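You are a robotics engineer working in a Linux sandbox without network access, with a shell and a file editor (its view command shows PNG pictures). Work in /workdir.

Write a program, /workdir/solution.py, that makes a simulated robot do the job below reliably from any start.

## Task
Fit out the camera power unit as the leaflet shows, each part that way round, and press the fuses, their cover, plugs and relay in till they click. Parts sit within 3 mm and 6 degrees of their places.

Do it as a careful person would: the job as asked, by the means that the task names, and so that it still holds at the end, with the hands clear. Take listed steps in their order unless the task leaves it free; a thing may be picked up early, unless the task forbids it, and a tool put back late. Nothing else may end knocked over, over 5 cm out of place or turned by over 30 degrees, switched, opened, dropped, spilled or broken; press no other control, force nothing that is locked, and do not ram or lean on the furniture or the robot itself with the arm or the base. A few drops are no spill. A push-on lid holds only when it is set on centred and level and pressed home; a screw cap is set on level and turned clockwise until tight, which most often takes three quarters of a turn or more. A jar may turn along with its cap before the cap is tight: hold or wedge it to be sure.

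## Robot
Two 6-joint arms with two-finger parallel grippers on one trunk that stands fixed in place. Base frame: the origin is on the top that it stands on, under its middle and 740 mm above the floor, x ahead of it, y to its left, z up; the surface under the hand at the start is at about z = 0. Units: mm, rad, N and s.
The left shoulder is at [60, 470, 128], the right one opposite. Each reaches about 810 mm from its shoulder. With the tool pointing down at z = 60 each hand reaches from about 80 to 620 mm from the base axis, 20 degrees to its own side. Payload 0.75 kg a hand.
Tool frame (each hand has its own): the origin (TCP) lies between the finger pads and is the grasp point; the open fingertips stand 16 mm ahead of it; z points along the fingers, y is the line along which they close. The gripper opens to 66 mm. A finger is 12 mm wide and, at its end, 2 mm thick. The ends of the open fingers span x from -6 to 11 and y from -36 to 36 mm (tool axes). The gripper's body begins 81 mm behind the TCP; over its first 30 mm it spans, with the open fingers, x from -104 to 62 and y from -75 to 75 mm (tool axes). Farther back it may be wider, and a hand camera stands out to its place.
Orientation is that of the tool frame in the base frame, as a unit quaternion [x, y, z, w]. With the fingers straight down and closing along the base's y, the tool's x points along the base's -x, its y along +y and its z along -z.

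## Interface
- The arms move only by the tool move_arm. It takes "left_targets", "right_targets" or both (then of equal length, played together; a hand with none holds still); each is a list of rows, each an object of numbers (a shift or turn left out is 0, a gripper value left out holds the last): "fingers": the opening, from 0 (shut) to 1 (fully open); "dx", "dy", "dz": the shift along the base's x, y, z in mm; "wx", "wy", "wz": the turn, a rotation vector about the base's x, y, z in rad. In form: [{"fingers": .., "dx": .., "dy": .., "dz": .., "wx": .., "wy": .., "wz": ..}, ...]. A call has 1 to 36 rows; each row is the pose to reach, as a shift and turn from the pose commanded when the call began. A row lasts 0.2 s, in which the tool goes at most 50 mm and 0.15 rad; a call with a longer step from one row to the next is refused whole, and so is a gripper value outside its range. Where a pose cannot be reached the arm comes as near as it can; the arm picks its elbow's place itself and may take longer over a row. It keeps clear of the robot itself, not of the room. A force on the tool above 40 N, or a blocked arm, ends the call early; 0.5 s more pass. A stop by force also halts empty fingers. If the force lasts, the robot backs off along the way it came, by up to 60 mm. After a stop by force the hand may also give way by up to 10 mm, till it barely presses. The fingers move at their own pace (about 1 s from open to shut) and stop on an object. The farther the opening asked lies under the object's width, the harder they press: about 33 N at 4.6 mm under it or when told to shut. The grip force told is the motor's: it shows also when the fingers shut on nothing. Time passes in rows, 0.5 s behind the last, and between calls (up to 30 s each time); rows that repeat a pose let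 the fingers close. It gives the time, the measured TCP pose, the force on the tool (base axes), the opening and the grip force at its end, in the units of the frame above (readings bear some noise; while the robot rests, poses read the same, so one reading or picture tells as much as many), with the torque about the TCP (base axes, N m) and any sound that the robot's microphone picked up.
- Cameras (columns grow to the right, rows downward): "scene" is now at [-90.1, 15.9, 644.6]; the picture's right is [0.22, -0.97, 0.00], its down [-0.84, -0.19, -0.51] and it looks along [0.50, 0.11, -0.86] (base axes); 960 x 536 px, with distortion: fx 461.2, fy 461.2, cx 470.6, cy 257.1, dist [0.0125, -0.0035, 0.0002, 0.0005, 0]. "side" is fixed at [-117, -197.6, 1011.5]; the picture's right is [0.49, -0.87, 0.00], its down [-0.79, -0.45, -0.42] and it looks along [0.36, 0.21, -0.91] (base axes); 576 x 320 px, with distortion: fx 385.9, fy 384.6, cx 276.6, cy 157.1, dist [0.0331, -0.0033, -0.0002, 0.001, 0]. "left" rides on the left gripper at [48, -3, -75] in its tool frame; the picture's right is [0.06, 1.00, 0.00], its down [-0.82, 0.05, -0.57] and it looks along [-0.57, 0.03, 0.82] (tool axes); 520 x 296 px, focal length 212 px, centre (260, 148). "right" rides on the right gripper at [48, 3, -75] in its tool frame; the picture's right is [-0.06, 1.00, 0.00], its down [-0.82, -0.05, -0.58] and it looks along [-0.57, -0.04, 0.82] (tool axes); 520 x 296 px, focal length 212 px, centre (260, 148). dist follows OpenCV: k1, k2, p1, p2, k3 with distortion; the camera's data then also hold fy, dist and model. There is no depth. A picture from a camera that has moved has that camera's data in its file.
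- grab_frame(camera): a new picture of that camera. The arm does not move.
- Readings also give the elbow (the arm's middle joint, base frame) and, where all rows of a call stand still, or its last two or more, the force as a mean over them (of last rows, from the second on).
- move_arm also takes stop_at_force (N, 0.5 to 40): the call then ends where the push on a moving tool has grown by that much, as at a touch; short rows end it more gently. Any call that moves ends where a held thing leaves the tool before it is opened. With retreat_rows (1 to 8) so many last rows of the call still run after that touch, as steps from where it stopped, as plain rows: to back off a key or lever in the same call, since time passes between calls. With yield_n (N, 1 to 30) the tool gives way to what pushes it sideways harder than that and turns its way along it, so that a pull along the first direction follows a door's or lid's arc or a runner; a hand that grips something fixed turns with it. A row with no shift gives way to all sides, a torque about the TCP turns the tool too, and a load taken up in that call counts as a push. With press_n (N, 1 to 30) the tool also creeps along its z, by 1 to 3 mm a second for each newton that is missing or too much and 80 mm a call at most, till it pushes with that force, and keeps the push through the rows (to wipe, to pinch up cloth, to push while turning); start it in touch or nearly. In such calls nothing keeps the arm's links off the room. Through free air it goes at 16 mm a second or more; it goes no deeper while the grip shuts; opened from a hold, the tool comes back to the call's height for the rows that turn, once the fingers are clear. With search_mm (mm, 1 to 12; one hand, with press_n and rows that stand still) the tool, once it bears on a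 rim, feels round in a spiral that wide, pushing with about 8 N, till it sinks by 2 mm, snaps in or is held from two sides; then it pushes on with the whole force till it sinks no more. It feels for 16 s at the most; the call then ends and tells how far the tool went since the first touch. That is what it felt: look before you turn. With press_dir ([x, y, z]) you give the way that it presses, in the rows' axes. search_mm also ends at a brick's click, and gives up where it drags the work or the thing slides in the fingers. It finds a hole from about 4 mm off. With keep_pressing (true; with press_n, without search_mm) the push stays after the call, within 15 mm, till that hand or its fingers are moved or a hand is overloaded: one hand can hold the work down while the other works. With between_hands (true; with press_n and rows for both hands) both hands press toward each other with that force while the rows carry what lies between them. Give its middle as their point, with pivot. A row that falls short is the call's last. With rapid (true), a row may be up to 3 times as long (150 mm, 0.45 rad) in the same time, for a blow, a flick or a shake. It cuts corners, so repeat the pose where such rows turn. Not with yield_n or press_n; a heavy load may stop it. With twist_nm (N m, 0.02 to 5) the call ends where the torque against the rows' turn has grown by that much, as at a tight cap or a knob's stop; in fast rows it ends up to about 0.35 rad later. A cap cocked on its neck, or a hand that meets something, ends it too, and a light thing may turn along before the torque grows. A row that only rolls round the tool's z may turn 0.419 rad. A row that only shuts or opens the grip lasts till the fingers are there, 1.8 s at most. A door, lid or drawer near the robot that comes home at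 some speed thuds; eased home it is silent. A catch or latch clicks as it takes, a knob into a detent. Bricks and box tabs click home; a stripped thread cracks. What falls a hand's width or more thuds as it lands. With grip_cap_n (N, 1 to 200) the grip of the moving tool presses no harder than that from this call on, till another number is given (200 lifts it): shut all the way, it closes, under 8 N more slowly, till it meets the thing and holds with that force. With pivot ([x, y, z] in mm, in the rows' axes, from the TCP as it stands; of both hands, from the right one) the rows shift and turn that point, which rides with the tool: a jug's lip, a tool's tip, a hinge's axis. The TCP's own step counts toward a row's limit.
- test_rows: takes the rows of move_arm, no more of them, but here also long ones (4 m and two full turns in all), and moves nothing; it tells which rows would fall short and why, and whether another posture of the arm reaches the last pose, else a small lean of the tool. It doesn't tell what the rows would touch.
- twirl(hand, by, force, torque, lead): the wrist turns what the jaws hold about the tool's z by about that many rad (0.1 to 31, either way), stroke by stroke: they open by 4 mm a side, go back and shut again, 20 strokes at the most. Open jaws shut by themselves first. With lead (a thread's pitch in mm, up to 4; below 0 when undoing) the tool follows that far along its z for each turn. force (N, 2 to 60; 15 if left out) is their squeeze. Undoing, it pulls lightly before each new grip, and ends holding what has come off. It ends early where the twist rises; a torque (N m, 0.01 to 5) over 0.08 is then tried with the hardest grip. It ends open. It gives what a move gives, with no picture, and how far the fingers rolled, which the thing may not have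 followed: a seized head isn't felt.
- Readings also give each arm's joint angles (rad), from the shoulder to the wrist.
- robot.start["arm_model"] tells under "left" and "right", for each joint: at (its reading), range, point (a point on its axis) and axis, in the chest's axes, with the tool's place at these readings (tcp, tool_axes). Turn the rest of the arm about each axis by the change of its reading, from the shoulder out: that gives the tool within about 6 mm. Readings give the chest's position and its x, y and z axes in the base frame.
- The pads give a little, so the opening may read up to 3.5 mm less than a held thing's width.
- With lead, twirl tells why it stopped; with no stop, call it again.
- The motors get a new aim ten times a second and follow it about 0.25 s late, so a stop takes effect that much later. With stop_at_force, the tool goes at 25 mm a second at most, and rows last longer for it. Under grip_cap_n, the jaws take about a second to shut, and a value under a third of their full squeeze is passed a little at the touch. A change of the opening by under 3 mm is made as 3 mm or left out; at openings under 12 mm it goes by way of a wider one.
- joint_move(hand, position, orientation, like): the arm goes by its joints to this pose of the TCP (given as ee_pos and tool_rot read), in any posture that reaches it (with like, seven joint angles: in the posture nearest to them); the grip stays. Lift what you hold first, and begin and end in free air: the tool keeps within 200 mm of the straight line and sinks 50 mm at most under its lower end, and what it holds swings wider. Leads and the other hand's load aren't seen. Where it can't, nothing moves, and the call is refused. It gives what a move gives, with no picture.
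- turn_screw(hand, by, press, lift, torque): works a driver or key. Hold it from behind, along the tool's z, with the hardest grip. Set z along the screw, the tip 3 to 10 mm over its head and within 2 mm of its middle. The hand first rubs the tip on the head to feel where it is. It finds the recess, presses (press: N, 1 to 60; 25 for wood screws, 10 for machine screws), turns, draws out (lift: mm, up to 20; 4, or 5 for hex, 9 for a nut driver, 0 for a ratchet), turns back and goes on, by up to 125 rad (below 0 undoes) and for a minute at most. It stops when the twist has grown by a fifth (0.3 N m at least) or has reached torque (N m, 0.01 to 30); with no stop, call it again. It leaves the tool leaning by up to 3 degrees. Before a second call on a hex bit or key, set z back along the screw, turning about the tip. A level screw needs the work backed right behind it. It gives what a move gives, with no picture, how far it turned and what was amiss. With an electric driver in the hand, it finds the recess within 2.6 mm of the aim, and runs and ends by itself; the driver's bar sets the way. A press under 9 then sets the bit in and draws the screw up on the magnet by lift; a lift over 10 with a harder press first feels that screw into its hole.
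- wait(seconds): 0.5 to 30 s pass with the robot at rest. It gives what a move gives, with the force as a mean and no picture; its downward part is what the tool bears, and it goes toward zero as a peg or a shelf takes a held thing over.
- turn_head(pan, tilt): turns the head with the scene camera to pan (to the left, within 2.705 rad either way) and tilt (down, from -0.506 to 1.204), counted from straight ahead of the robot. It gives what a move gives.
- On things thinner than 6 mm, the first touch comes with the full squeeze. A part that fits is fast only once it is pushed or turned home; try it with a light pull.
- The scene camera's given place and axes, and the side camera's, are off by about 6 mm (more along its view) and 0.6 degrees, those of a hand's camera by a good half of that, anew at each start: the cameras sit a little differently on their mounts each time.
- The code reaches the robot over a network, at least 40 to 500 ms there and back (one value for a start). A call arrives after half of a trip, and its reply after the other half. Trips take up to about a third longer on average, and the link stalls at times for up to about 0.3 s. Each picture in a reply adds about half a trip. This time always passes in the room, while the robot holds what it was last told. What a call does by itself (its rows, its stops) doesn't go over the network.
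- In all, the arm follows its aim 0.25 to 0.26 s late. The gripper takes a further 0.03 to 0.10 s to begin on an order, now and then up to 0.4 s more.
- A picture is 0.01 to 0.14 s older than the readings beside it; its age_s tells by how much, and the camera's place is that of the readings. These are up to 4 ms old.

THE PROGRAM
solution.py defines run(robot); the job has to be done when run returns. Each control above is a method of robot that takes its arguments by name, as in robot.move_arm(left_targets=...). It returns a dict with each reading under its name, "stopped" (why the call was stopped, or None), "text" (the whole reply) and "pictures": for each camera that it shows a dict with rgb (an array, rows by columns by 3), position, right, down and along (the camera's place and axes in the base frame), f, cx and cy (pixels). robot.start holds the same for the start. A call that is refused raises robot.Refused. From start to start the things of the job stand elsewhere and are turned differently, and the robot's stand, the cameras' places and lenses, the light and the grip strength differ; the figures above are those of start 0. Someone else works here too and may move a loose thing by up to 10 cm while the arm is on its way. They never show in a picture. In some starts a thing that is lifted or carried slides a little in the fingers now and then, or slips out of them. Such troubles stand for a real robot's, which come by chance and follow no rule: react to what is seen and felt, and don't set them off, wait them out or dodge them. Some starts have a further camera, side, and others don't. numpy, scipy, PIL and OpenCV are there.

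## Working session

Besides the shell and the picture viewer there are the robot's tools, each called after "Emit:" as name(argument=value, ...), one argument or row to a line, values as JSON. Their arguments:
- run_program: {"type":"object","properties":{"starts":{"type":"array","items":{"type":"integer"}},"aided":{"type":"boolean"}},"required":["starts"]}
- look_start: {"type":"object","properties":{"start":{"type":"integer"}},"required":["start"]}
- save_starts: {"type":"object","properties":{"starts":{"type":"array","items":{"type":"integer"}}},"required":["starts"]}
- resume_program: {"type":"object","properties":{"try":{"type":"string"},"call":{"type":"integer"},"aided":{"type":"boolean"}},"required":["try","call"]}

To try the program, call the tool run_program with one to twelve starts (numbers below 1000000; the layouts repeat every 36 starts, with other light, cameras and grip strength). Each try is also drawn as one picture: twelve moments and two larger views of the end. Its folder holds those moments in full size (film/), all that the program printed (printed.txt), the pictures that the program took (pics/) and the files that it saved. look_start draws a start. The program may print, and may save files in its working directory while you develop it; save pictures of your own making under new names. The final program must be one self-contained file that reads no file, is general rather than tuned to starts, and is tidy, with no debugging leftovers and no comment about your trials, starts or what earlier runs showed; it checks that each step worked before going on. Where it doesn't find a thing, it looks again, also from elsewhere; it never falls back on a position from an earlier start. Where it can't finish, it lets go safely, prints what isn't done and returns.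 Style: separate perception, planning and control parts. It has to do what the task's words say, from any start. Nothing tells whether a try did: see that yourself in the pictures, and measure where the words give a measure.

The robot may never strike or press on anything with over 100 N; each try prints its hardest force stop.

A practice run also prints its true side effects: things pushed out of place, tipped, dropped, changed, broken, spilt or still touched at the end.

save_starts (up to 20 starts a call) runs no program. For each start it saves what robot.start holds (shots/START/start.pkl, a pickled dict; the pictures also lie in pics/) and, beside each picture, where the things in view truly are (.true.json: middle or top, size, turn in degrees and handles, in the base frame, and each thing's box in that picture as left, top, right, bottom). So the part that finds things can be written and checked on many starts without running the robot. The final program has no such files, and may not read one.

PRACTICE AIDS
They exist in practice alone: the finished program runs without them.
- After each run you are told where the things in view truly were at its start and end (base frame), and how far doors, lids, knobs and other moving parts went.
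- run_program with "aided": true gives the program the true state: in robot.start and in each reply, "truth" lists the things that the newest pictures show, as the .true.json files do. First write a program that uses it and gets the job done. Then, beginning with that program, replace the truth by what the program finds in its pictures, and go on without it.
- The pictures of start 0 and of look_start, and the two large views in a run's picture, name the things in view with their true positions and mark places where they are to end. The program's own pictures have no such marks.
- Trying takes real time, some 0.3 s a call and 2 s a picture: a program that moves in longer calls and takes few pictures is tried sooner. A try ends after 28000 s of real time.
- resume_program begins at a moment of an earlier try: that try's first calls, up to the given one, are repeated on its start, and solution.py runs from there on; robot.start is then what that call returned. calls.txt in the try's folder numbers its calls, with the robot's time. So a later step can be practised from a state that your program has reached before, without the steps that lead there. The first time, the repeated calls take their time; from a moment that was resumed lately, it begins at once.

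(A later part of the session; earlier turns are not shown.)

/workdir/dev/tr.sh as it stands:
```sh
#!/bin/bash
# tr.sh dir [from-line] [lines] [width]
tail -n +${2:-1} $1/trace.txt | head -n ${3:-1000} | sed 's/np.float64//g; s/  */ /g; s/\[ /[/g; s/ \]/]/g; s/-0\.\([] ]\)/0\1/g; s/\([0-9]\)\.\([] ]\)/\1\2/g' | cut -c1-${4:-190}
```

Emit:
run_program(
  starts=[84,86,87,88,89,90,91,94,96,99,100,101],
  aided=true,
)

```text
start 84: the program ran to its end; ended at 1671 s after 803 calls; force stops 0; side effects: none; picture: runs/036_start84/film.png
truly, at the start (base frame, mm): supply module middle [113.0, 267.0, 17.0], turned 62.0 degrees; backup battery middle [335.0, 313.0, 26.0], turned -82.0 degrees; purple fuse middle [299.0, -64.0, 9.0], turned 26.0 degrees; pink fuse middle [156.0, 148.0, 3.0], turned 86.0 degrees; orange fuse middle [88.0, -131.0, 3.0], turned -118.0 degrees; red fuse middle [461.0, 121.0, 3.0], turned -90.0 degrees; output plug middle [151.0, 3.0, 6.0], turned 27.0 degrees; output plug middle [456.0, -108.0, 6.0], turned -168.0 degrees; output plug middle [118.0, -291.0, 6.0], turned 155.0 degrees; output plug middle [550.0, -158.0, 6.0], turned -7.0 degrees; blue relay middle [483.0, 54.0, 14.0], turned -15.0 degrees; fuse cover middle [443.0, 358.0, 14.0], turned -129.0 degrees; fuse stand middle [307.0, -134.0, 8.0], turned -77.0 degrees; power unit chassis middle [313.0, 100.0, 11.0], turned -90.0 degrees; sensor board middle [296.0, -376.0, 23.0], turned -90.0 degrees; leaflet middle [637.0, 100.0, 133.0], turned -90.0 degrees
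truly, at the end (base frame, mm): supply module middle [369.0, 160.0, 23.0], turned -90.0 degrees; backup battery middle [369.0, 41.0, 32.0], turned -90.0 degrees; purple fuse middle [297.0, 191.0, 22.0], turned -90.0 degrees; pink fuse middle [297.0, 157.0, 22.0], turned -91.0 degrees; orange fuse middle [297.0, 123.0, 22.0], turned -90.0 degrees; red fuse middle [297.0, 89.0, 22.0], turned 90.0 degrees; output plug middle [247.0, 157.0, 24.0], turned 90.0 degrees; output plug middle [247.0, 191.0, 24.0], turned 90.0 degrees; output plug middle [247.0, 89.0, 24.0], turned 89.0 degrees; output plug middle [247.0, 123.0, 24.0], turned 90.0 degrees; blue relay middle [283.0, 24.0, 31.0], turned -180.0 degrees; fuse cover middle [297.0, 140.0, 24.0], turned -90.0 degrees; power board middle [296.0, -464.0, 21.0], turned -90.0 degrees; diode ring middle [380.0, -464.0, 19.0], turned -90.0 degrees; sensor board middle [296.0, -376.0, 23.0], turned -90.0 degrees; ribbed parts board middle [338.0, -420.0, 8.0], turned -90.0 degrees
All parts are fitted.

start 86: the program ran to its end; ended at 1837 s after 817 calls; force stops 0; side effects: none; picture: runs/036_start86/film.png
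truly, at the start (base frame, mm): supply module middle [118.0, 262.0, 17.0], turned -43.0 degrees; backup battery middle [463.0, 204.0, 26.0], turned -103.0 degrees; purple fuse middle [248.0, -287.0, 3.0], turned 157.0 degrees; pink fuse middle [486.0, -131.0, 3.0], turned 83.0 degrees; orange fuse middle [358.0, -63.0, 7.0], turned -4.0 degrees; red fuse middle [494.0, 126.0, 3.0], turned -173.0 degrees; output plug middle [507.0, 74.0, 6.0], turned 171.0 degrees; output plug middle [120.0, -279.0, 6.0], turned -147.0 degrees; output plug middle [162.0, -66.0, 6.0], turned -32.0 degrees; output plug middle [454.0, 84.0, 6.0], turned -78.0 degrees; blue relay middle [127.0, -3.0, 14.0], turned 23.0 degrees; fuse cover middle [354.0, 364.0, 14.0], turned 152.0 degrees; fuse stand middle [294.0, -138.0, 8.0], turned -95.0 degrees; power unit chassis middle [313.0, 100.0, 11.0], turned -90.0 degrees; sealing ring middle [380.0, -376.0, 18.0], turned -90.0 degrees; sensor board middle [296.0, -376.0, 23.0], turned -90.0 degrees
truly, at the end (base frame, mm): supply module middle [369.0, 161.0, 23.0], turned -90.0 degrees; backup battery middle [368.0, 41.0, 32.0], turned -90.0 degrees; purple fuse middle [297.0, 191.0, 22.0], turned -91.0 degrees; pink fuse middle [297.0, 157.0, 22.0], turned -90.0 degrees; orange fuse middle [297.0, 123.0, 22.0], turned -90.0 degrees; red fuse middle [297.0, 90.0, 22.0], turned 90.0 degrees; output plug middle [247.0, 157.0, 24.0], turned 90.0 degrees; output plug middle [247.0, 123.0, 24.0], turned 90.0 degrees; output plug middle [247.0, 191.0, 24.0], turned 90.0 degrees; output plug middle [247.0, 89.0, 24.0], turned 90.0 degrees; blue relay middle [283.0, 24.0, 31.0], turned 179.0 degrees; fuse cover middle [297.0, 140.0, 24.0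], turned 90.0 degrees; power board middle [296.0, -464.0, 21.0], turned -90.0 degrees; diode ring middle [380.0, -464.0, 19.0], turned -90.0 degrees; sensor board middle [296.0, -376.0, 23.0], turned -90.0 degrees; ribbed parts board middle [338.0, -420.0, 8.0], turned -90.0 degrees
All parts are fitted.

start 87: the program ran to its end; ended at 1604 s after 782 calls; force stops 0; side effects: none; picture: runs/036_start87/film.png
truly, at the start (base frame, mm): supply module middle [392.0, 313.0, 17.0], turned -107.0 degrees; backup battery middle [265.0, 296.0, 26.0], turned 91.0 degrees; purple fuse middle [480.0, -26.0, 3.0], turned 179.0 degrees; pink fuse middle [174.0, 83.0, 3.0], turned 146.0 degrees; orange fuse middle [365.0, -190.0, 3.0], turned 61.0 degrees; red fuse middle [127.0, 6.0, 3.0], turned -63.0 degrees; output plug middle [395.0, -78.0, 6.0], turned 174.0 degrees; output plug middle [115.0, -127.0, 6.0], turned 129.0 degrees; output plug middle [171.0, -44.0, 6.0], turned 79.0 degrees; output plug middle [469.0, 26.0, 6.0], turned 155.0 degrees; blue relay middle [180.0, -258.0, 14.0], turned -27.0 degrees; fuse cover middle [379.0, 413.0, 14.0], turned 171.0 degrees; fuse stand middle [278.0, -145.0, 8.0], turned -90.0 degrees; power unit chassis middle [313.0, 100.0, 11.0], turned -90.0 degrees; leaflet middle [614.0, 86.0, 133.0], turned -88.0 degrees; sealing ring middle [380.0, -376.0, 18.0], turned -90.0 degrees
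truly, at the end (base frame, mm): supply module middle [369.0, 160.0, 23.0], turned -90.0 degrees; backup battery middle [369.0, 41.0, 32.0], turned -90.0 degrees; purple fuse middle [297.0, 191.0, 22.0], turned -89.0 degrees; pink fuse middle [297.0, 157.0, 22.0], turned 92.0 degrees; orange fuse middle [297.0, 123.0, 22.0], turned -91.0 degrees; red fuse middle [297.0, 89.0, 22.0], turned -90.0 degrees; output plug middle [247.0, 191.0, 24.0], turned 91.0 degrees; output plug middle [247.0, 123.0, 24.0], turned 90.0 degrees; output plug middle [247.0, 89.0, 24.0], turned 90.0 degrees; output plug middle [247.0, 157.0, 24.0], turned 90.0 degrees; blue relay middle [283.0, 24.0, 31.0], turned 179.0 degrees; fuse cover middle [297.0, 140.0, 24.0], turned 90.0 degrees; power board middle [296.0, -464.0, 21.0], turned -90.0 degrees; diode ring middle [380.0, -464.0, 19.0], turned -90.0 degrees; sensor board middle [296.0, -376.0, 23.0], turned -90.0 degrees; ribbed parts board middle [338.0, -420.0, 8.0], turned -90.0 degrees
All parts are fitted.

start 88: the program ran to its end; ended at 1835 s after 812 calls; force stops 0; side effects: none; picture: runs/036_start88/film.png
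truly, at the start (base frame, mm): supply module middle [256.0, 421.0, 17.0], turned 44.0 degrees; backup battery middle [306.0, 285.0, 26.0], turned -174.0 degrees; purple fuse middle [448.0, 52.0, 3.0], turned -152.0 degrees; pink fuse middle [447.0, 274.0, 3.0], turned 144.0 degrees; orange fuse middle [171.0, -63.0, 3.0], turned 84.0 degrees; red fuse middle [373.0, -127.0, 3.0], turned -26.0 degrees; output plug middle [475.0, -151.0, 6.0], turned -141.0 degrees; output plug middle [79.0, 6.0, 6.0], turned 113.0 degrees; output plug middle [158.0, 56.0, 6.0], turned -144.0 degrees; output plug middle [410.0, -144.0, 6.0], turned 172.0 degrees; blue relay middle [132.0, -11.0, 14.0], turned -111.0 degrees; fuse cover middle [430.0, 423.0, 14.0], turned -56.0 degrees; power unit chassis middle [313.0, 100.0, 11.0], turned -90.0 degrees; fuse stand middle [278.0, -145.0, 8.0], turned -90.0 degrees; leaflet middle [606.0, 156.0, 133.0], turned -91.0 degrees; sensor board middle [296.0, -376.0, 23.0], turned -90.0 degrees
truly, at the end (base frame, mm): supply module middle [370.0, 160.0, 23.0], turned -90.0 degrees; backup battery middle [368.0, 41.0, 32.0], turned -90.0 degrees; purple fuse middle [297.0, 191.0, 22.0], turned -91.0 degrees; pink fuse middle [297.0, 157.0, 22.0], turned 90.0 degrees; orange fuse middle [297.0, 123.0, 22.0], turned 90.0 degrees; red fuse middle [297.0, 89.0, 22.0], turned 90.0 degrees; output plug middle [247.0, 157.0, 24.0], turned 90.0 degrees; output plug middle [247.0, 89.0, 24.0], turned 89.0 degrees; output plug middle [247.0, 191.0, 24.0], turned 90.0 degrees; output plug middle [247.0, 123.0, 24.0], turned 90.0 degrees; blue relay middle [283.0, 24.0, 31.0], turned -180.0 degrees; fuse cover middle [297.0, 140.0, 24.0], turned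 -90.0 degrees; power board middle [296.0, -464.0, 21.0], turned -90.0 degrees; diode ring middle [380.0, -464.0, 19.0], turned -90.0 degrees; sensor board middle [296.0, -376.0, 23.0], turned -90.0 degrees; ribbed parts board middle [338.0, -420.0, 8.0], turned -90.0 degrees
All parts are fitted.

start 89: the program ran to its end; ended at 1766 s after 824 calls; force stops 0; side effects: none; picture: runs/036_start89/film.png
truly, at the start (base frame, mm): supply module middle [176.0, 343.0, 17.0], turned -79.0 degrees; backup battery middle [335.0, 388.0, 26.0], turned 109.0 degrees; purple fuse middle [159.0, -111.0, 3.0], turned 94.0 degrees; pink fuse middle [108.0, -71.0, 3.0], turned 147.0 degrees; orange fuse middle [424.0, -96.0, 3.0], turned -79.0 degrees; red fuse middle [451.0, -55.0, 3.0], turned -176.0 degrees; output plug middle [211.0, -292.0, 6.0], turned -179.0 degrees; output plug middle [363.0, -152.0, 6.0], turned 64.0 degrees; output plug middle [105.0, -157.0, 6.0], turned 108.0 degrees; output plug middle [159.0, 11.0, 6.0], turned -59.0 degrees; blue relay middle [102.0, 61.0, 14.0], turned 43.0 degrees; fuse cover middle [447.0, 376.0, 14.0], turned -46.0 degrees; fuse stand middle [278.0, -145.0, 8.0], turned -90.0 degrees; power unit chassis middle [313.0, 100.0, 11.0], turned -90.0 degrees; sensor board middle [296.0, -376.0, 23.0], turned -90.0 degrees; sealing ring middle [380.0, -376.0, 18.0], turned -90.0 degrees
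truly, at the end (base frame, mm): supply module middle [368.0, 161.0, 23.0], turned -90.0 degrees; backup battery middle [369.0, 41.0, 32.0], turned -90.0 degrees; purple fuse middle [297.0, 191.0, 22.0], turned -91.0 degrees; pink fuse middle [297.0, 157.0, 22.0], turned -91.0 degrees; orange fuse middle [297.0, 123.0, 22.0], turned -91.0 degrees; red fuse middle [297.0, 89.0, 22.0], turned -90.0 degrees; output plug middle [247.0, 123.0, 24.0], turned 90.0 degrees; output plug middle [247.0, 191.0, 24.0], turned 90.0 degrees; output plug middle [247.0, 157.0, 24.0], turned 90.0 degrees; output plug middle [247.0, 89.0, 24.0], turned 89.0 degrees; blue relay middle [283.0, 24.0, 31.0], turned 179.0 degrees; fuse cover middle [297.0, 140.0, 24.0], turned 90.0 degrees; power board middle [296.0, -464.0, 21.0], turned -90.0 degrees; diode ring middle [380.0, -464.0, 19.0], turned -90.0 degrees; sensor board middle [296.0, -376.0, 23.0], turned -90.0 degrees; ribbed parts board middle [338.0, -420.0, 8.0], turned -90.0 degrees
All parts are fitted.

start 90: the program ran to its end; ended at 1699 s after 802 calls; force stops 1, the hardest at 40 N; side effects: none; picture: runs/036_start90/film.png
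truly, at the start (base frame, mm): supply module middle [131.0, 293.0, 17.0], turned 34.0 degrees; backup battery middle [373.0, 402.0, 26.0], turned -46.0 degrees; purple fuse middle [135.0, -149.0, 3.0], turned 26.0 degrees; pink fuse middle [161.0, -94.0, 3.0], turned -74.0 degrees; orange fuse middle [341.0, -148.0, 6.0], turned -8.0 degrees; red fuse middle [348.0, -283.0, 3.0], turned -14.0 degrees; output plug middle [457.0, -222.0, 6.0], turned 70.0 degrees; output plug middle [507.0, 17.0, 6.0], turned -126.0 degrees; output plug middle [449.0, -14.0, 6.0], turned -22.0 degrees; output plug middle [235.0, -308.0, 6.0], turned -179.0 degrees; blue relay middle [402.0, -158.0, 14.0], turned 134.0 degrees; fuse cover middle [478.0, 395.0, 14.0], turned 84.0 degrees; power unit chassis middle [313.0, 100.0, 11.0], turned -90.0 degrees; sensor board middle [296.0, -376.0, 23.0], turned -90.0 degrees; sealing ring middle [380.0, -376.0, 18.0], turned -90.0 degrees; fuse stand middle [281.0, -140.0, 8.0], turned -95.0 degrees
truly, at the end (base frame, mm): supply module middle [370.0, 159.0, 23.0], turned -90.0 degrees; backup battery middle [369.0, 41.0, 32.0], turned -90.0 degrees; purple fuse middle [297.0, 191.0, 22.0], turned -91.0 degrees; pink fuse middle [297.0, 157.0, 22.0], turned -90.0 degrees; orange fuse middle [297.0, 123.0, 22.0], turned -90.0 degrees; red fuse middle [297.0, 89.0, 22.0], turned -90.0 degrees; output plug middle [247.0, 89.0, 24.0], turned 90.0 degrees; output plug middle [247.0, 191.0, 24.0], turned 89.0 degrees; output plug middle [247.0, 157.0, 24.0], turned 90.0 degrees; output plug middle [247.0, 123.0, 24.0], turned 91.0 degrees; blue relay middle [283.0, 24.0, 31.0], turned 179.0 degrees; fuse cover middle [297.0, 140.0, 24.0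], turned 90.0 degrees; power board middle [296.0, -464.0, 21.0], turned -90.0 degrees; diode ring middle [380.0, -464.0, 19.0], turned -90.0 degrees; sensor board middle [296.0, -376.0, 23.0], turned -90.0 degrees; ribbed parts board middle [338.0, -420.0, 8.0], turned -90.0 degrees
All parts are fitted.

start 91: the program ran to its end; ended at 1665 s after 828 calls; force stops 0; side effects: none; picture: runs/036_start91/film.png
truly, at the start (base frame, mm): supply module middle [296.0, 392.0, 17.0], turned 79.0 degrees; backup battery middle [434.0, 283.0, 26.0], turned -168.0 degrees; purple fuse middle [281.0, -258.0, 3.0], turned 71.0 degrees; pink fuse middle [388.0, -169.0, 3.0], turned 134.0 degrees; orange fuse middle [261.0, -303.0, 3.0], turned -40.0 degrees; red fuse middle [146.0, -68.0, 3.0], turned 25.0 degrees; output plug middle [171.0, 188.0, 6.0], turned 14.0 degrees; output plug middle [109.0, -195.0, 6.0], turned 31.0 degrees; output plug middle [173.0, 13.0, 6.0], turned -95.0 degrees; output plug middle [149.0, 49.0, 6.0], turned -114.0 degrees; blue relay middle [476.0, 143.0, 14.0], turned -67.0 degrees; fuse cover middle [476.0, 433.0, 14.0], turned 97.0 degrees; diode ring middle [380.0, -464.0, 19.0], turned -90.0 degrees; sealing ring middle [380.0, -376.0, 18.0], turned -90.0 degrees; power board middle [296.0, -464.0, 21.0], turned -90.0 degrees; ribbed parts board middle [338.0, -420.0, 8.0], turned -90.0 degrees
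truly, at the end (base frame, mm): supply module middle [370.0, 160.0, 23.0], turned -90.0 degrees; backup battery middle [368.0, 41.0, 32.0], turned -90.0 degrees; purple fuse middle [297.0, 191.0, 22.0], turned -90.0 degrees; pink fuse middle [297.0, 157.0, 22.0], turned -90.0 degrees; orange fuse middle [297.0, 123.0, 22.0], turned -89.0 degrees; red fuse middle [297.0, 89.0, 22.0], turned -90.0 degrees; output plug middle [247.0, 191.0, 24.0], turned 90.0 degrees; output plug middle [247.0, 157.0, 24.0], turned 89.0 degrees; output plug middle [247.0, 123.0, 24.0], turned 89.0 degrees; output plug middle [247.0, 89.0, 24.0], turned 90.0 degrees; blue relay middle [283.0, 24.0, 31.0], turned -178.0 degrees; fuse cover middle [297.0, 140.0, 24.0], turned 90.0 degrees; power board middle [296.0, -464.0, 21.0], turned -90.0 degrees; diode ring middle [380.0, -464.0, 19.0], turned -90.0 degrees; sensor board middle [296.0, -376.0, 23.0], turned -90.0 degrees; ribbed parts board middle [338.0, -420.0, 8.0], turned -90.0 degrees
All parts are fitted.

start 94: the program ran to its end; ended at 1822 s after 859 calls; force stops 0; side effects: none; picture: runs/036_start94/film.png
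truly, at the start (base frame, mm): supply module middle [208.0, 314.0, 17.0], turned 132.0 degrees; backup battery middle [368.0, 365.0, 26.0], turned 5.0 degrees; purple fuse middle [491.0, -64.0, 3.0], turned 154.0 degrees; pink fuse middle [73.0, -53.0, 3.0], turned 128.0 degrees; orange fuse middle [180.0, -191.0, 3.0], turned 99.0 degrees; red fuse middle [178.0, -75.0, 3.0], turned 111.0 degrees; output plug middle [168.0, 15.0, 6.0], turned 75.0 degrees; output plug middle [475.0, 142.0, 6.0], turned -91.0 degrees; output plug middle [398.0, -117.0, 6.0], turned -71.0 degrees; output plug middle [482.0, -11.0, 6.0], turned -119.0 degrees; blue relay middle [475.0, -192.0, 14.0], turned -48.0 degrees; fuse cover middle [434.0, 284.0, 14.0], turned 164.0 degrees; fuse stand middle [278.0, -145.0, 8.0], turned -90.0 degrees; power unit chassis middle [313.0, 100.0, 11.0], turned -90.0 degrees; leaflet middle [624.0, 66.0, 133.0], turned -90.0 degrees; sensor board middle [296.0, -376.0, 23.0], turned -90.0 degrees
truly, at the end (base frame, mm): supply module middle [370.0, 159.0, 23.0], turned -90.0 degrees; backup battery middle [369.0, 40.0, 32.0], turned -90.0 degrees; purple fuse middle [297.0, 191.0, 22.0], turned -90.0 degrees; pink fuse middle [297.0, 157.0, 22.0], turned -91.0 degrees; orange fuse middle [297.0, 123.0, 22.0], turned -90.0 degrees; red fuse middle [297.0, 89.0, 22.0], turned 88.0 degrees; output plug middle [247.0, 157.0, 24.0], turned 90.0 degrees; output plug middle [247.0, 89.0, 24.0], turned 90.0 degrees; output plug middle [247.0, 191.0, 24.0], turned 90.0 degrees; output plug middle [247.0, 123.0, 24.0], turned 90.0 degrees; blue relay middle [283.0, 24.0, 31.0], turned -180.0 degrees; fuse cover middle [297.0, 140.0, 24.0], turned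 90.0 degrees; power board middle [296.0, -464.0, 21.0], turned -90.0 degrees; diode ring middle [380.0, -464.0, 19.0], turned -90.0 degrees; sensor board middle [296.0, -376.0, 23.0], turned -90.0 degrees; ribbed parts board middle [338.0, -420.0, 8.0], turned -90.0 degrees
All parts are fitted.

start 96: the program ran to its end; ended at 1794 s after 823 calls; force stops 0; side effects: none; picture: runs/036_start96/film.png
truly, at the start (base frame, mm): supply module middle [106.0, 191.0, 17.0], turned 141.0 degrees; backup battery middle [294.0, 404.0, 26.0], turned 88.0 degrees; purple fuse middle [294.0, -270.0, 3.0], turned 27.0 degrees; pink fuse middle [462.0, 140.0, 3.0], turned 96.0 degrees; orange fuse middle [427.0, -107.0, 3.0], turned 46.0 degrees; red fuse middle [368.0, -278.0, 3.0], turned 135.0 degrees; output plug middle [146.0, -201.0, 6.0], turned 86.0 degrees; output plug middle [459.0, 10.0, 6.0], turned -6.0 degrees; output plug middle [359.0, -110.0, 9.0], turned 28.0 degrees; output plug middle [467.0, -62.0, 6.0], turned -16.0 degrees; blue relay middle [398.0, -186.0, 14.0], turned 90.0 degrees; fuse cover middle [485.0, 291.0, 14.0], turned -92.0 degrees; fuse stand middle [296.0, -142.0, 8.0], turned -90.0 degrees; power unit chassis middle [313.0, 100.0, 11.0], turned -90.0 degrees; sensor board middle [296.0, -376.0, 23.0], turned -90.0 degrees; sealing ring middle [380.0, -376.0, 18.0], turned -90.0 degrees
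truly, at the end (base frame, mm): supply module middle [370.0, 160.0, 23.0], turned -90.0 degrees; backup battery middle [369.0, 41.0, 32.0], turned -90.0 degrees; purple fuse middle [297.0, 191.0, 22.0], turned -89.0 degrees; pink fuse middle [297.0, 157.0, 22.0], turned -91.0 degrees; orange fuse middle [297.0, 123.0, 22.0], turned -90.0 degrees; red fuse middle [297.0, 89.0, 22.0], turned -90.0 degrees; output plug middle [247.0, 191.0, 24.0], turned 90.0 degrees; output plug middle [247.0, 157.0, 24.0], turned 90.0 degrees; output plug middle [247.0, 89.0, 24.0], turned 90.0 degrees; output plug middle [247.0, 123.0, 24.0], turned 89.0 degrees; blue relay middle [283.0, 24.0, 31.0], turned 180.0 degrees; fuse cover middle [297.0, 140.0, 24.0], turned 90.0 degrees; power board middle [296.0, -464.0, 21.0], turned -90.0 degrees; diode ring middle [380.0, -464.0, 19.0], turned -90.0 degrees; sensor board middle [296.0, -376.0, 23.0], turned -90.0 degrees; ribbed parts board middle [338.0, -420.0, 8.0], turned -90.0 degrees
All parts are fitted.

start 99: the program ran to its end; ended at 1792 s after 796 calls; force stops 0; side effects: none; picture: runs/036_start99/film.png
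truly, at the start (base frame, mm): supply module middle [131.0, 252.0, 17.0], turned -140.0 degrees; backup battery middle [353.0, 309.0, 26.0], turned -99.0 degrees; purple fuse middle [446.0, -90.0, 3.0], turned 34.0 degrees; pink fuse middle [370.0, -108.0, 6.0], turned 3.0 degrees; orange fuse middle [332.0, -291.0, 3.0], turned 53.0 degrees; red fuse middle [322.0, -189.0, 9.0], turned 167.0 degrees; output plug middle [456.0, 291.0, 6.0], turned 165.0 degrees; output plug middle [495.0, -27.0, 6.0], turned -119.0 degrees; output plug middle [414.0, -140.0, 6.0], turned 121.0 degrees; output plug middle [225.0, -302.0, 6.0], turned 64.0 degrees; blue relay middle [112.0, -35.0, 14.0], turned -89.0 degrees; fuse cover middle [499.0, 434.0, 14.0], turned -157.0 degrees; fuse stand middle [312.0, -133.0, 8.0], turned -87.0 degrees; power unit chassis middle [313.0, 100.0, 11.0], turned -90.0 degrees; leaflet middle [629.0, 153.0, 133.0], turned -88.0 degrees; sealing ring middle [380.0, -376.0, 18.0], turned -90.0 degrees
truly, at the end (base frame, mm): supply module middle [370.0, 160.0, 23.0], turned -90.0 degrees; backup battery middle [369.0, 41.0, 32.0], turned -90.0 degrees; purple fuse middle [297.0, 191.0, 22.0], turned -91.0 degrees; pink fuse middle [297.0, 157.0, 22.0], turned -90.0 degrees; orange fuse middle [297.0, 123.0, 22.0], turned -90.0 degrees; red fuse middle [297.0, 89.0, 22.0], turned 91.0 degrees; output plug middle [247.0, 157.0, 24.0], turned 90.0 degrees; output plug middle [247.0, 89.0, 24.0], turned 89.0 degrees; output plug middle [247.0, 191.0, 24.0], turned 89.0 degrees; output plug middle [247.0, 123.0, 24.0], turned 89.0 degrees; blue relay middle [283.0, 24.0, 31.0], turned 180.0 degrees; fuse cover middle [297.0, 140.0, 24.0],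 turned -90.0 degrees; power board middle [296.0, -464.0, 21.0], turned -90.0 degrees; diode ring middle [380.0, -464.0, 19.0], turned -90.0 degrees; sensor board middle [296.0, -376.0, 23.0], turned -90.0 degrees; ribbed parts board middle [338.0, -420.0, 8.0], turned -90.0 degrees
All parts are fitted.

start 100: the program ran to its end; ended at 2201 s after 850 calls; force stops 1, the hardest at 40 N; side effects: none; picture: runs/036_start100/film.png
truly, at the start (base frame, mm): supply module middle [229.0, 343.0, 17.0], turned 9.0 degrees; backup battery middle [361.0, 305.0, 26.0], turned -80.0 degrees; purple fuse middle [501.0, -112.0, 3.0], turned 149.0 degrees; pink fuse middle [465.0, -16.0, 3.0], turned -99.0 degrees; orange fuse middle [464.0, -66.0, 3.0], turned 69.0 degrees; red fuse middle [490.0, 50.0, 3.0], turned 61.0 degrees; output plug middle [458.0, 231.0, 6.0], turned -113.0 degrees; output plug middle [181.0, -165.0, 6.0], turned -126.0 degrees; output plug middle [112.0, -221.0, 6.0], turned -8.0 degrees; output plug middle [311.0, -167.0, 12.0], turned 6.0 degrees; blue relay middle [516.0, -162.0, 14.0], turned 162.0 degrees; fuse cover middle [475.0, 334.0, 14.0], turned -68.0 degrees; power unit chassis middle [313.0, 100.0, 11.0], turned -90.0 degrees; fuse stand middle [320.0, -195.0, 8.0], turned -65.0 degrees; leaflet middle [637.0, 100.0, 133.0], turned -90.0 degrees; sensor board middle [296.0, -376.0, 23.0], turned -90.0 degrees
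truly, at the end (base frame, mm): supply module middle [369.0, 160.0, 23.0], turned -90.0 degrees; backup battery middle [368.0, 41.0, 32.0], turned -90.0 degrees; purple fuse middle [297.0, 191.0, 22.0], turned -90.0 degrees; pink fuse middle [297.0, 157.0, 22.0], turned -90.0 degrees; orange fuse middle [297.0, 123.0, 22.0], turned -90.0 degrees; red fuse middle [297.0, 89.0, 22.0], turned -90.0 degrees; output plug middle [247.0, 191.0, 24.0], turned 90.0 degrees; output plug middle [247.0, 123.0, 24.0], turned 89.0 degrees; output plug middle [247.0, 157.0, 24.0], turned 89.0 degrees; output plug middle [247.0, 89.0, 24.0], turned 90.0 degrees; blue relay middle [283.0, 24.0, 31.0], turned 180.0 degrees; fuse cover middle [297.0, 140.0, 24.0], turned -90.0 degrees; power board middle [296.0, -464.0, 21.0], turned -90.0 degrees; diode ring middle [380.0, -464.0, 19.0], turned -90.0 degrees; sensor board middle [296.0, -376.0, 23.0], turned -90.0 degrees; ribbed parts board middle [338.0, -420.0, 8.0], turned -90.0 degrees
All parts are fitted.

start 101: the program ran to its end; ended at 2290 s after 854 calls; force stops 0; side effects: none; picture: runs/036_start101/film.png
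truly, at the start (base frame, mm): supply module middle [73.0, 271.0, 17.0], turned -39.0 degrees; backup battery middle [349.0, 305.0, 26.0], turned 137.0 degrees; purple fuse middle [192.0, -67.0, 3.0], turned -12.0 degrees; pink fuse middle [229.0, -276.0, 3.0], turned -177.0 degrees; orange fuse middle [440.0, -33.0, 3.0], turned -94.0 degrees; red fuse middle [497.0, 104.0, 3.0], turned 28.0 degrees; output plug middle [184.0, -166.0, 6.0], turned 26.0 degrees; output plug middle [426.0, -83.0, 6.0], turned -174.0 degrees; output plug middle [334.0, -259.0, 6.0], turned 32.0 degrees; output plug middle [394.0, -267.0, 6.0], turned 83.0 degrees; blue relay middle [138.0, 2.0, 14.0], turned -166.0 degrees; fuse cover middle [259.0, 467.0, 14.0], turned 9.0 degrees; sealing ring middle [380.0, -376.0, 18.0], turned -90.0 degrees; power unit chassis middle [313.0, 100.0, 11.0], turned -90.0 degrees; diode ring middle [380.0, -464.0, 19.0], turned -90.0 degrees; sensor board middle [296.0, -376.0, 23.0], turned -90.0 degrees
truly, at the end (base frame, mm): supply module middle [369.0, 160.0, 23.0], turned -90.0 degrees; backup battery middle [369.0, 39.0, 32.0], turned -90.0 degrees; purple fuse middle [297.0, 191.0, 22.0], turned -91.0 degrees; pink fuse middle [297.0, 157.0, 22.0], turned -90.0 degrees; orange fuse middle [297.0, 123.0, 22.0], turned -90.0 degrees; red fuse middle [297.0, 89.0, 22.0], turned -90.0 degrees; output plug middle [247.0, 157.0, 24.0], turned 90.0 degrees; output plug middle [247.0, 123.0, 24.0], turned 90.0 degrees; output plug middle [247.0, 191.0, 24.0], turned 90.0 degrees; output plug middle [247.0, 89.0, 24.0], turned 89.0 degrees; blue relay middle [283.0, 24.0, 31.0], turned 180.0 degrees; fuse cover middle [297.0, 140.0, 24.0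], turned -90.0 degrees; power board middle [296.0, -464.0, 21.0], turned -90.0 degrees; diode ring middle [380.0, -464.0, 19.0], turned -90.0 degrees; sensor board middle [296.0, -376.0, 23.0], turned -90.0 degrees; ribbed parts board middle [338.0, -420.0, 8.0], turned -90.0 degrees
All parts are fitted.
```

```bash
cd /workdir; for d in runs/036_*; do echo "== $d"; dev/tr.sh $d 1 4000 150 | grep 'TROUBLE\|DROP\|FAILED\|SLID\|LOOSE\|VERDICT\|stopped in\| lost\|fallen\|shove\|pop' | grep -v 'since the first touch'; done
```

```text
== runs/036_start100
 175 69 14 TROUBLE it is no longer there
 302 143 30 TROUBLE the fingers do not get down beside it
 613 356 81 TROUBLE the fingers do not get down beside it
 805 489 114 TEXT stopped in row 4 (left hand): the force on the tool passed its limit at 40 N (the readings are from after the stop)
1182 763 177 TROUBLE the fingers do not get down beside it
1298 850 201 VERDICT GOOD
== runs/036_start101
 362 198 41 TROUBLE the arm has no free way
 402 219 44 fallen pink fuse score 1.14 tint 0.69 [160.2 -80.6 3.2] [-1 0 0] was [162.1 -80.6 6]
 436 241 50 fallen pink fuse score 1.25 tint 0.67 [139.8 99.7 2.8] [1 0 0] was [140 100 2.6]
 516 290 61 fallen orange fuse score -0.47 tint 0.08 [425.1 -16.3 3] [0.3 1 0] was [441.1 -32.1 2.5]
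 516 290 64 TROUBLE it is not where it seemed to be
1019 632 149 TROUBLE the fingers do not get down beside it
1347 854 201 VERDICT GOOD
== runs/036_start84
 607 449 99 held 14.5 LOOSE [-0.1 0.1 0 -0.1 0 0] ev 0.16
 611 451 100 held 14.5 SLID [-5.3 0.3 2 0 -2.7 -0.1] ev 0.59
 611 451 101 TROUBLE it has moved in the fingers
 618 456 101 held 14.5 LOOSE [0.6 -0.1 -0.8 0 -1 0.1] ev 0.63
 647 473 104 fallen plug score 1.28 tint 0.97 [163.9 2.3 6.5] [1 0 0] was [160.2 5.8 17.4]
 657 482 108 held 14.5 LOOSE [0.7 0.1 0.7 -0.1 0.2 0] ev 0.16
 665 485 109 held 14.5 SLID [-2.4 0.2 4.8 0.1 5.5 0] ev 0.75
 665 485 110 TROUBLE it has moved in the fingers
 674 490 110 held 14.5 LOOSE [0.6 0.1 0.5 0 1.8 0] ev 0.6
 708 507 113 fallen plug score 1.38 tint 0.99 [122.7 -35.9 6.4] [1 0 0] was [118.4 -34.9 17.4]
 718 516 117 held 14.5 LOOSE [0.3 0 0.5 -0.1 0.1 0] ev 0.16
 725 519 118 held 14.5 SLID [-5.1 0.3 2.4 -0.1 -2.8 -0.1] ev 0.58
 725 519 119 TROUBLE it has moved in the fingers
 734 524 119 held 14.5 LOOSE [0.4 0 -0.5 -0.1 -0.6 0.1] ev 0.65
 764 542 122 fallen plug score 1.48 tint 0.96 [162.8 -38.2 6.5] [-1 0 0] was [158.3 -36.9 17.4]
1077 803 185 VERDICT GOOD
== runs/036_start86
 239 125 23 TROUBLE it is no longer there
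1121 817 188 VERDICT GOOD
== runs/036_start87
1021 782 180 VERDICT GOOD
== runs/036_start88
 321 175 36 fallen pink fuse score 0.11 tint 0.36 [448 272.3 9.3] [-0.8 0.1 0.6] was [449 272.5 2.5]
 321 175 39 TROUBLE it is not where it seemed to be
 434 259 59 TROUBLE it did not sit right
 742 498 114 TROUBLE the fingers do not get down beside it
1147 812 187 VERDICT GOOD
== runs/036_start89
1142 824 187 VERDICT GOOD
== runs/036_start90
 746 533 120 fallen plug score -0.11 tint 0.37 [141.4 3 12] [0.4 0.2 -0.9] was [140 0 6]
 746 533 123 TROUBLE it is not where it seemed to be
1085 802 189 VERDICT GOOD
== runs/036_start91
1078 828 188 VERDICT GOOD
== runs/036_start94
 115 43 6 held 51.3 SLID [-2.4 0.1 6.9 0 -2 -0.6] ev 0.49
1070 770 177 held 26.7 SLID [4.2 0 4.7 0.1 5 -0.2] ev 0.5
1070 770 178 TROUBLE it has moved in the fingers
1079 775 178 held 26.7 LOOSE [0.9 -0.1 1.5 0.4 2.7 -0.2] ev 0.68
1103 793 181 fallen relay score 1.55 tint 0.87 [137.4 18.4 14.1] [0 1 0] was [137.3 19.2 14]
1179 859 200 VERDICT GOOD
== runs/036_start96
 428 269 55 fallen orange fuse score 0.03 tint 0.37 [161.3 20.3 4.7] [0.9 0.4 -0.3] was [160 20 2.6]
 428 269 58 TROUBLE it is not where it seemed to be
1154 823 191 VERDICT GOOD
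== runs/036_start99
 155 74 14 held 42.7 LOOSE [-0.1 0.1 -1 0 -0.2 -0.5] ev 0.22
 159 76 15 held 42.7 LOOSE [-2.2 -0.2 -1 0.1 -1.9 0.2] ev 0.67
 159 76 16 TROUBLE it has moved in the fingers
 171 82 16 held 42.7 LOOSE [-2.5 -0.1 -1 0 -1.4 0.2] ev 0.57
 239 98 19 fallen battery score 1.02 tint 0.76 [120.4 120.1 26.8] [0 0 1] was [119.6 122.8 23.8]
 412 226 47 held 18.0 LOOSE [-0.3 -0.1 -0.2 0 0.1 -0.1] ev 0.02
 425 230 48 held 18.0 LOOSE [0.6 0 0.6 0 0.3 0] ev 0.13
1141 796 182 VERDICT GOOD
```

```bash
cd /workdir; f(){ dev/tr.sh runs/036_start$1 1 4000 170 | awk -v a=$2 -v b=$3 '$2>=a && $2<=b' | grep -v 'chassis\|spotted\|CHECK' ; echo; }; f 100 136 160; f 100 349 372; f 100 480 497; f 100 755 780; grep -n "passed its limit\|40 N" runs/036_start90/trace.txt | cut -c1-250; f 88 250 275;  f 88 490 515; f 101 625 650; f 101 190 200
```

```text
 289 136 27 calibration 42 [1.4 1.5 1.5 1.2 1.3 0.7 1]
 290 136 27 calibration 9 [1.8 1.4 1.5 0.8 1.5 1 1.5 1.4 0.8 0.9]
 290 136 27 calibrated right [-1.1 -4.1 0 0 0 0]
 298 140 27 located purple fuse score 1.11 lead 0.31 tint 0.67 0.85 39 [501.5 -114.5 2.1] [-1 0 0.1] was [500.6 -113.4 3.4]
 298 140 29 pick purple fuse right cost 0.92 gap 33.0 depth 4.7 width 19.0 [0.1 0 -1] staged
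 301 142 29 above 0.82 [-0.1 0.4 0.2 0 0.2 0.5] ev 0.58
 302 143 30 down 7.7 [0.9 0.3 11.6 0.1 -0.4 -0.2] [2.6 1.8 5.6]
 302 143 30 TROUBLE the fingers do not get down beside it
 323 154 32 located purple fuse score 1.34 lead 0.4 tint 0.98 0.95 39 [500.7 -113.4 3.2] [-1 0 0] was [506.8 -116.9 2.5]
 335 160 34 located purple fuse score 1.36 lead 0.39 tint 0.97 0.88 49 [501.1 -114 1.8] [-1 0 0] was [500.7 -113.4 3.2]
 336 160 36 pick purple fuse right cost 1.42 gap 33.0 depth 4.7 width 19.0 [0.2 -0.2 -1] staged

 607 351 78 located red fuse score 1.11 lead 0.37 tint 0.79 0.73 36 [489.1 47.9 3.6] [-1 -0.1 0.1] was [489.8 48.3 2.2]
 607 351 80 pick red fuse right cost 3.35 gap 33.0 depth 4.7 width 19.0 [0.3 0.6 -0.7] staged
 612 354 80 above 0.61 [-0.2 0 -0.1 0.3 -0.6 0] ev 0.53
 613 356 81 down 2.5 [2 0.2 6.8 0.2 -0.6 0.2] [1.3 0 3.1]
 613 356 81 TROUBLE the fingers do not get down beside it
 633 366 83 located red fuse score 1.33 lead 0.43 tint 0.89 0.68 39 [489.8 48.5 2.9] [-1 0 0] was [489.9 48.5 2.5]
 643 371 85 located red fuse score 1.17 lead 0.28 tint 0.89 0.75 33 [490 48.8 3] [-1 0 0] was [489.8 48.5 2.9]
 643 371 87 pick red fuse right cost 3.89 gap 33.0 depth 4.7 width 19.0 [0.2 0.4 -0.9] staged

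 797 485 114 push 6 [-0.5 -0.1 -0.7 -0.1 0.1 0.1] [1 -1.3 13.9] [0 0]
 798 486 114 push 11 [-0.4 -0.2 -0.7 0 0.2 0.1] [-6.1 8.5 12.4] [0.3 0]
 800 487 114 push 16 [-0.3 -0.1 -0.6 0 0.2 0.1] [3.2 -1.4 22.7] [0.5 0.1]
 804 488 114 push 21 [-0.3 -0.1 -0.6 0 0.2 0.1] [-0.5 0.9 26.2] [0.7 0.2]
 805 489 114 TEXT stopped in row 4 (left hand): the force on the tool passed its limit at 40 N (the readings are from after the stop)
 805 489 114 push 26 [-0.4 -0.2 -0.4 0 0.2 0.1] [-3 4.3 -0.9] [0.8 0.2]
 808 493 114 inspect fuse cover [0.2 0.1 -1.3 0.2 0.6 0.2] ev [61 44 30 30] TRUE [0 0 -0.5] y-90 t0

1179 760 174 located relay score 1.5 lead 0.13 tint 1.0 0.83 67 [516.3 -164.4 12.7] [-1 0 0] was [515.3 -162.8 14]
1179 760 176 pick relay right cost 0.0 gap 42.1 depth 18.0 width 28.1 [0 0 -1] staged
1181 762 176 above 1.0 [0.4 -0.2 -0.3 0.1 0 0] ev 0.78
1182 763 177 down 21.0 [1.1 0.2 24.7 0 -0.1 -0.1] [2.2 1.8 5.4]
1182 763 177 TROUBLE the fingers do not get down beside it
1196 773 179 located relay score 1.41 lead 0.12 tint 0.98 0.65 59 [516.1 -163.4 13.2] [-1 0 0] was [515.6 -162.7 14]
1196 773 181 pick relay right cost 0.6 gap 42.1 depth 18.0 width 28.1 [0.3 0 -1] staged
1198 775 181 above 0.7 [0.5 -0.8 0 -1.2 -0.7 0.4] ev 0.71
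1200 778 182 down -0.7 [-0.5 0.2 -0.6 0.3 -0.2 -0.2] [2.2 0.8 5.9]
1201 779 182 shut 27.0 [-0.7 0.5 -1.4 0 0 0]

45: 178   87  17 TEXT the left tool went since the first touch: [-1.6, 0.6, 0.1] | stopped in row 2 (left hand): the force on the tool passed its limit at 40 N (the readings are from after the stop)
 426 252 58 lowered 3.0 [0.5 -0.1 5.9 -0.1 -0.3 0.1] [0 0.5 9.5]
 427 253 58 push 6 [0.4 0 5.7 0 -0.3 -0.1] [0.9 -2.8 10.9] [0 0]
 428 254 58 push 11 [0.6 0.2 4.1 -0.2 -0.1 -0.1] [4.5 -8.1 15.5] [-0.2 0]
 429 255 58 TEXT heard: snap
 429 255 58 push 16 [0.5 0.3 -1.1 0 0.1 -0.2] [0.2 1.6 15.8] [-0.5 -0.1]
 430 256 58 held 18.1 [-0.1 0 -0.1 0.1 -0.3 -0.1] ev 0.71
 430 256 59 off seat [0.2 -0.1 -1.1 -0.2 0 -0.2] [0.2 1.6 15.8] TRUE [0 0 -0.1] y91 t2
 434 259 59 TROUBLE it did not sit right
 445 265 60 inspect pink fuse [-0.1 0 -0.9 1.9 0.9 0.3] ev [62 62 61 37] TRUE [0 0 -0.1] y90 t1
 450 271 61 push 6 [-0.9 0.8 -1.3 0.1 0 0.1] [5.5 -5.5 12.8] [0 0]
 451 272 61 push 11 [-0.9 0.9 -1.5 0.1 0 0.1] [3 -1.8 16.5] [0.5 -0.4]
 454 275 61 inspect pink fuse [-0.4 0.1 -0.2 -0.2 0.6 0.1] ev [56 56 56 40] TRUE [0 0 -0.1] y90 t1

 738 494 111 located plug score 1.4 lead 0.55 tint 0.97 0.95 59 [160.8 -99.9 6.7] [-1 0 0] was [160 -100 6]
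 738 494 113 pick plug left cost 0.48 gap 29.5 depth 10.5 width 15.5 [-0.6 -0.4 -0.7] 
 741 496 113 above 0.94 [0 0.2 -0.6 0.2 0.4 -0.2] ev 0.76
 742 498 114 down 2.5 [0.5 -0.8 7.7 -0.6 0 0] [2 -2 4.7]
 742 498 114 TROUBLE the fingers do not get down beside it
 762 511 116 located plug score 1.48 lead 0.46 tint 0.93 0.97 63 [158.6 55.3 6.6] [-1 0 0] was [159 55.5 6]
 762 511 118 pick plug left cost 0.66 gap 29.5 depth 10.5 width 15.5 [0.4 -0.6 -0.7] 
 768 514 118 above 0.94 [0 0 0 -0.4 -0.6 -0.2] ev 0.79

1015 629 146 located plug score 1.51 lead 0.67 tint 0.95 0.95 69 [427.7 -81.6 6.4] [-1 0 0.1] was [427.9 -80.8 6.6]
1015 629 148 pick plug right cost 0.6 gap 29.5 depth 10.5 width 15.5 [0 0.1 -1] staged
1018 631 148 above 1.0 [0.2 -0.1 0 0.1 -0.3 0] ev 0.74
1019 632 149 down 13.5 [-0.1 0 17.3 0.2 -0.3 0.2] [1 1.8 5.7]
1019 632 149 TROUBLE the fingers do not get down beside it
1040 644 151 located plug score 1.4 lead 0.33 tint 0.94 0.86 50 [428.4 -81.7 5.5] [-1 0 0] was [428.3 -81.1 6]
1051 649 153 located plug score 1.45 lead 0.41 tint 0.95 0.95 62 [428 -81.8 5.8] [-1 0 0] was [428.4 -81.7 5.5]
1051 649 155 pick plug right cost 0.6 gap 29.5 depth 10.5 width 15.5 [0 0 -1] staged

 353 190 37 located pink fuse score 1.28 lead 0.33 tint 0.93 0.96 55 [231.2 -276.2 3] [-1 0 0] was [231.4 -275.7 2.5]
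 354 190 39 pick pink fuse right cost 1.13 gap 33.0 depth 4.7 width 19.0 [0 0 -1] staged
 357 192 39 above 0.76 [0.1 -0.1 0 -0.2 0.3 0] ev 0.61
 359 195 40 down -0.7 [0 -0.3 -0.8 0.1 -0.1 0.1] [1.9 1.2 6.9]
 359 196 40 shut 17.9 [-0.3 0.2 -0.9 0.3 -0.1 0.1]
 362 198 40 held 17.9 [-0.3 -0.3 0.6 0 0.9 0] ev 0.44
 362 198 41 TROUBLE the arm has no free way
```

```bash
cd /workdir; cat dev/kv.py; python3 dev/kv.py runs/036_start84 70 6 1 98 99 100 101 107 108 109 110 116 117 118 119
```

```text
"""kv.py run-dir span(0=whole) cols overlay numbers..."""
from lib import *
S=shapes(); run=sys.argv[1]; span=float(sys.argv[2]); ims=[]; lab=[]
for n in sys.argv[5:]:
    for f in sorted(glob.glob(f'{run}/keep/{int(n):03d}_*' if n.isdigit() else f'{run}/keep/*{n}*')):
        d=load(f); it=[(S[k],T) for k,T in d['items'] if T is not None]; ov=it if sys.argv[4]=='1' else []
        if span: ims.append(zoomed(d['p'],apply(it[0][1],it[0][0].centre),span,ov,120))
        else: ims.append(draw(d['p'],ov,1.5 if int(sys.argv[3])<3 else 1)[::-1,::-1].copy())
        lab.append(os.path.basename(f)[:-4])
mont(ims,int(sys.argv[3]),1,False,labels=lab)
```

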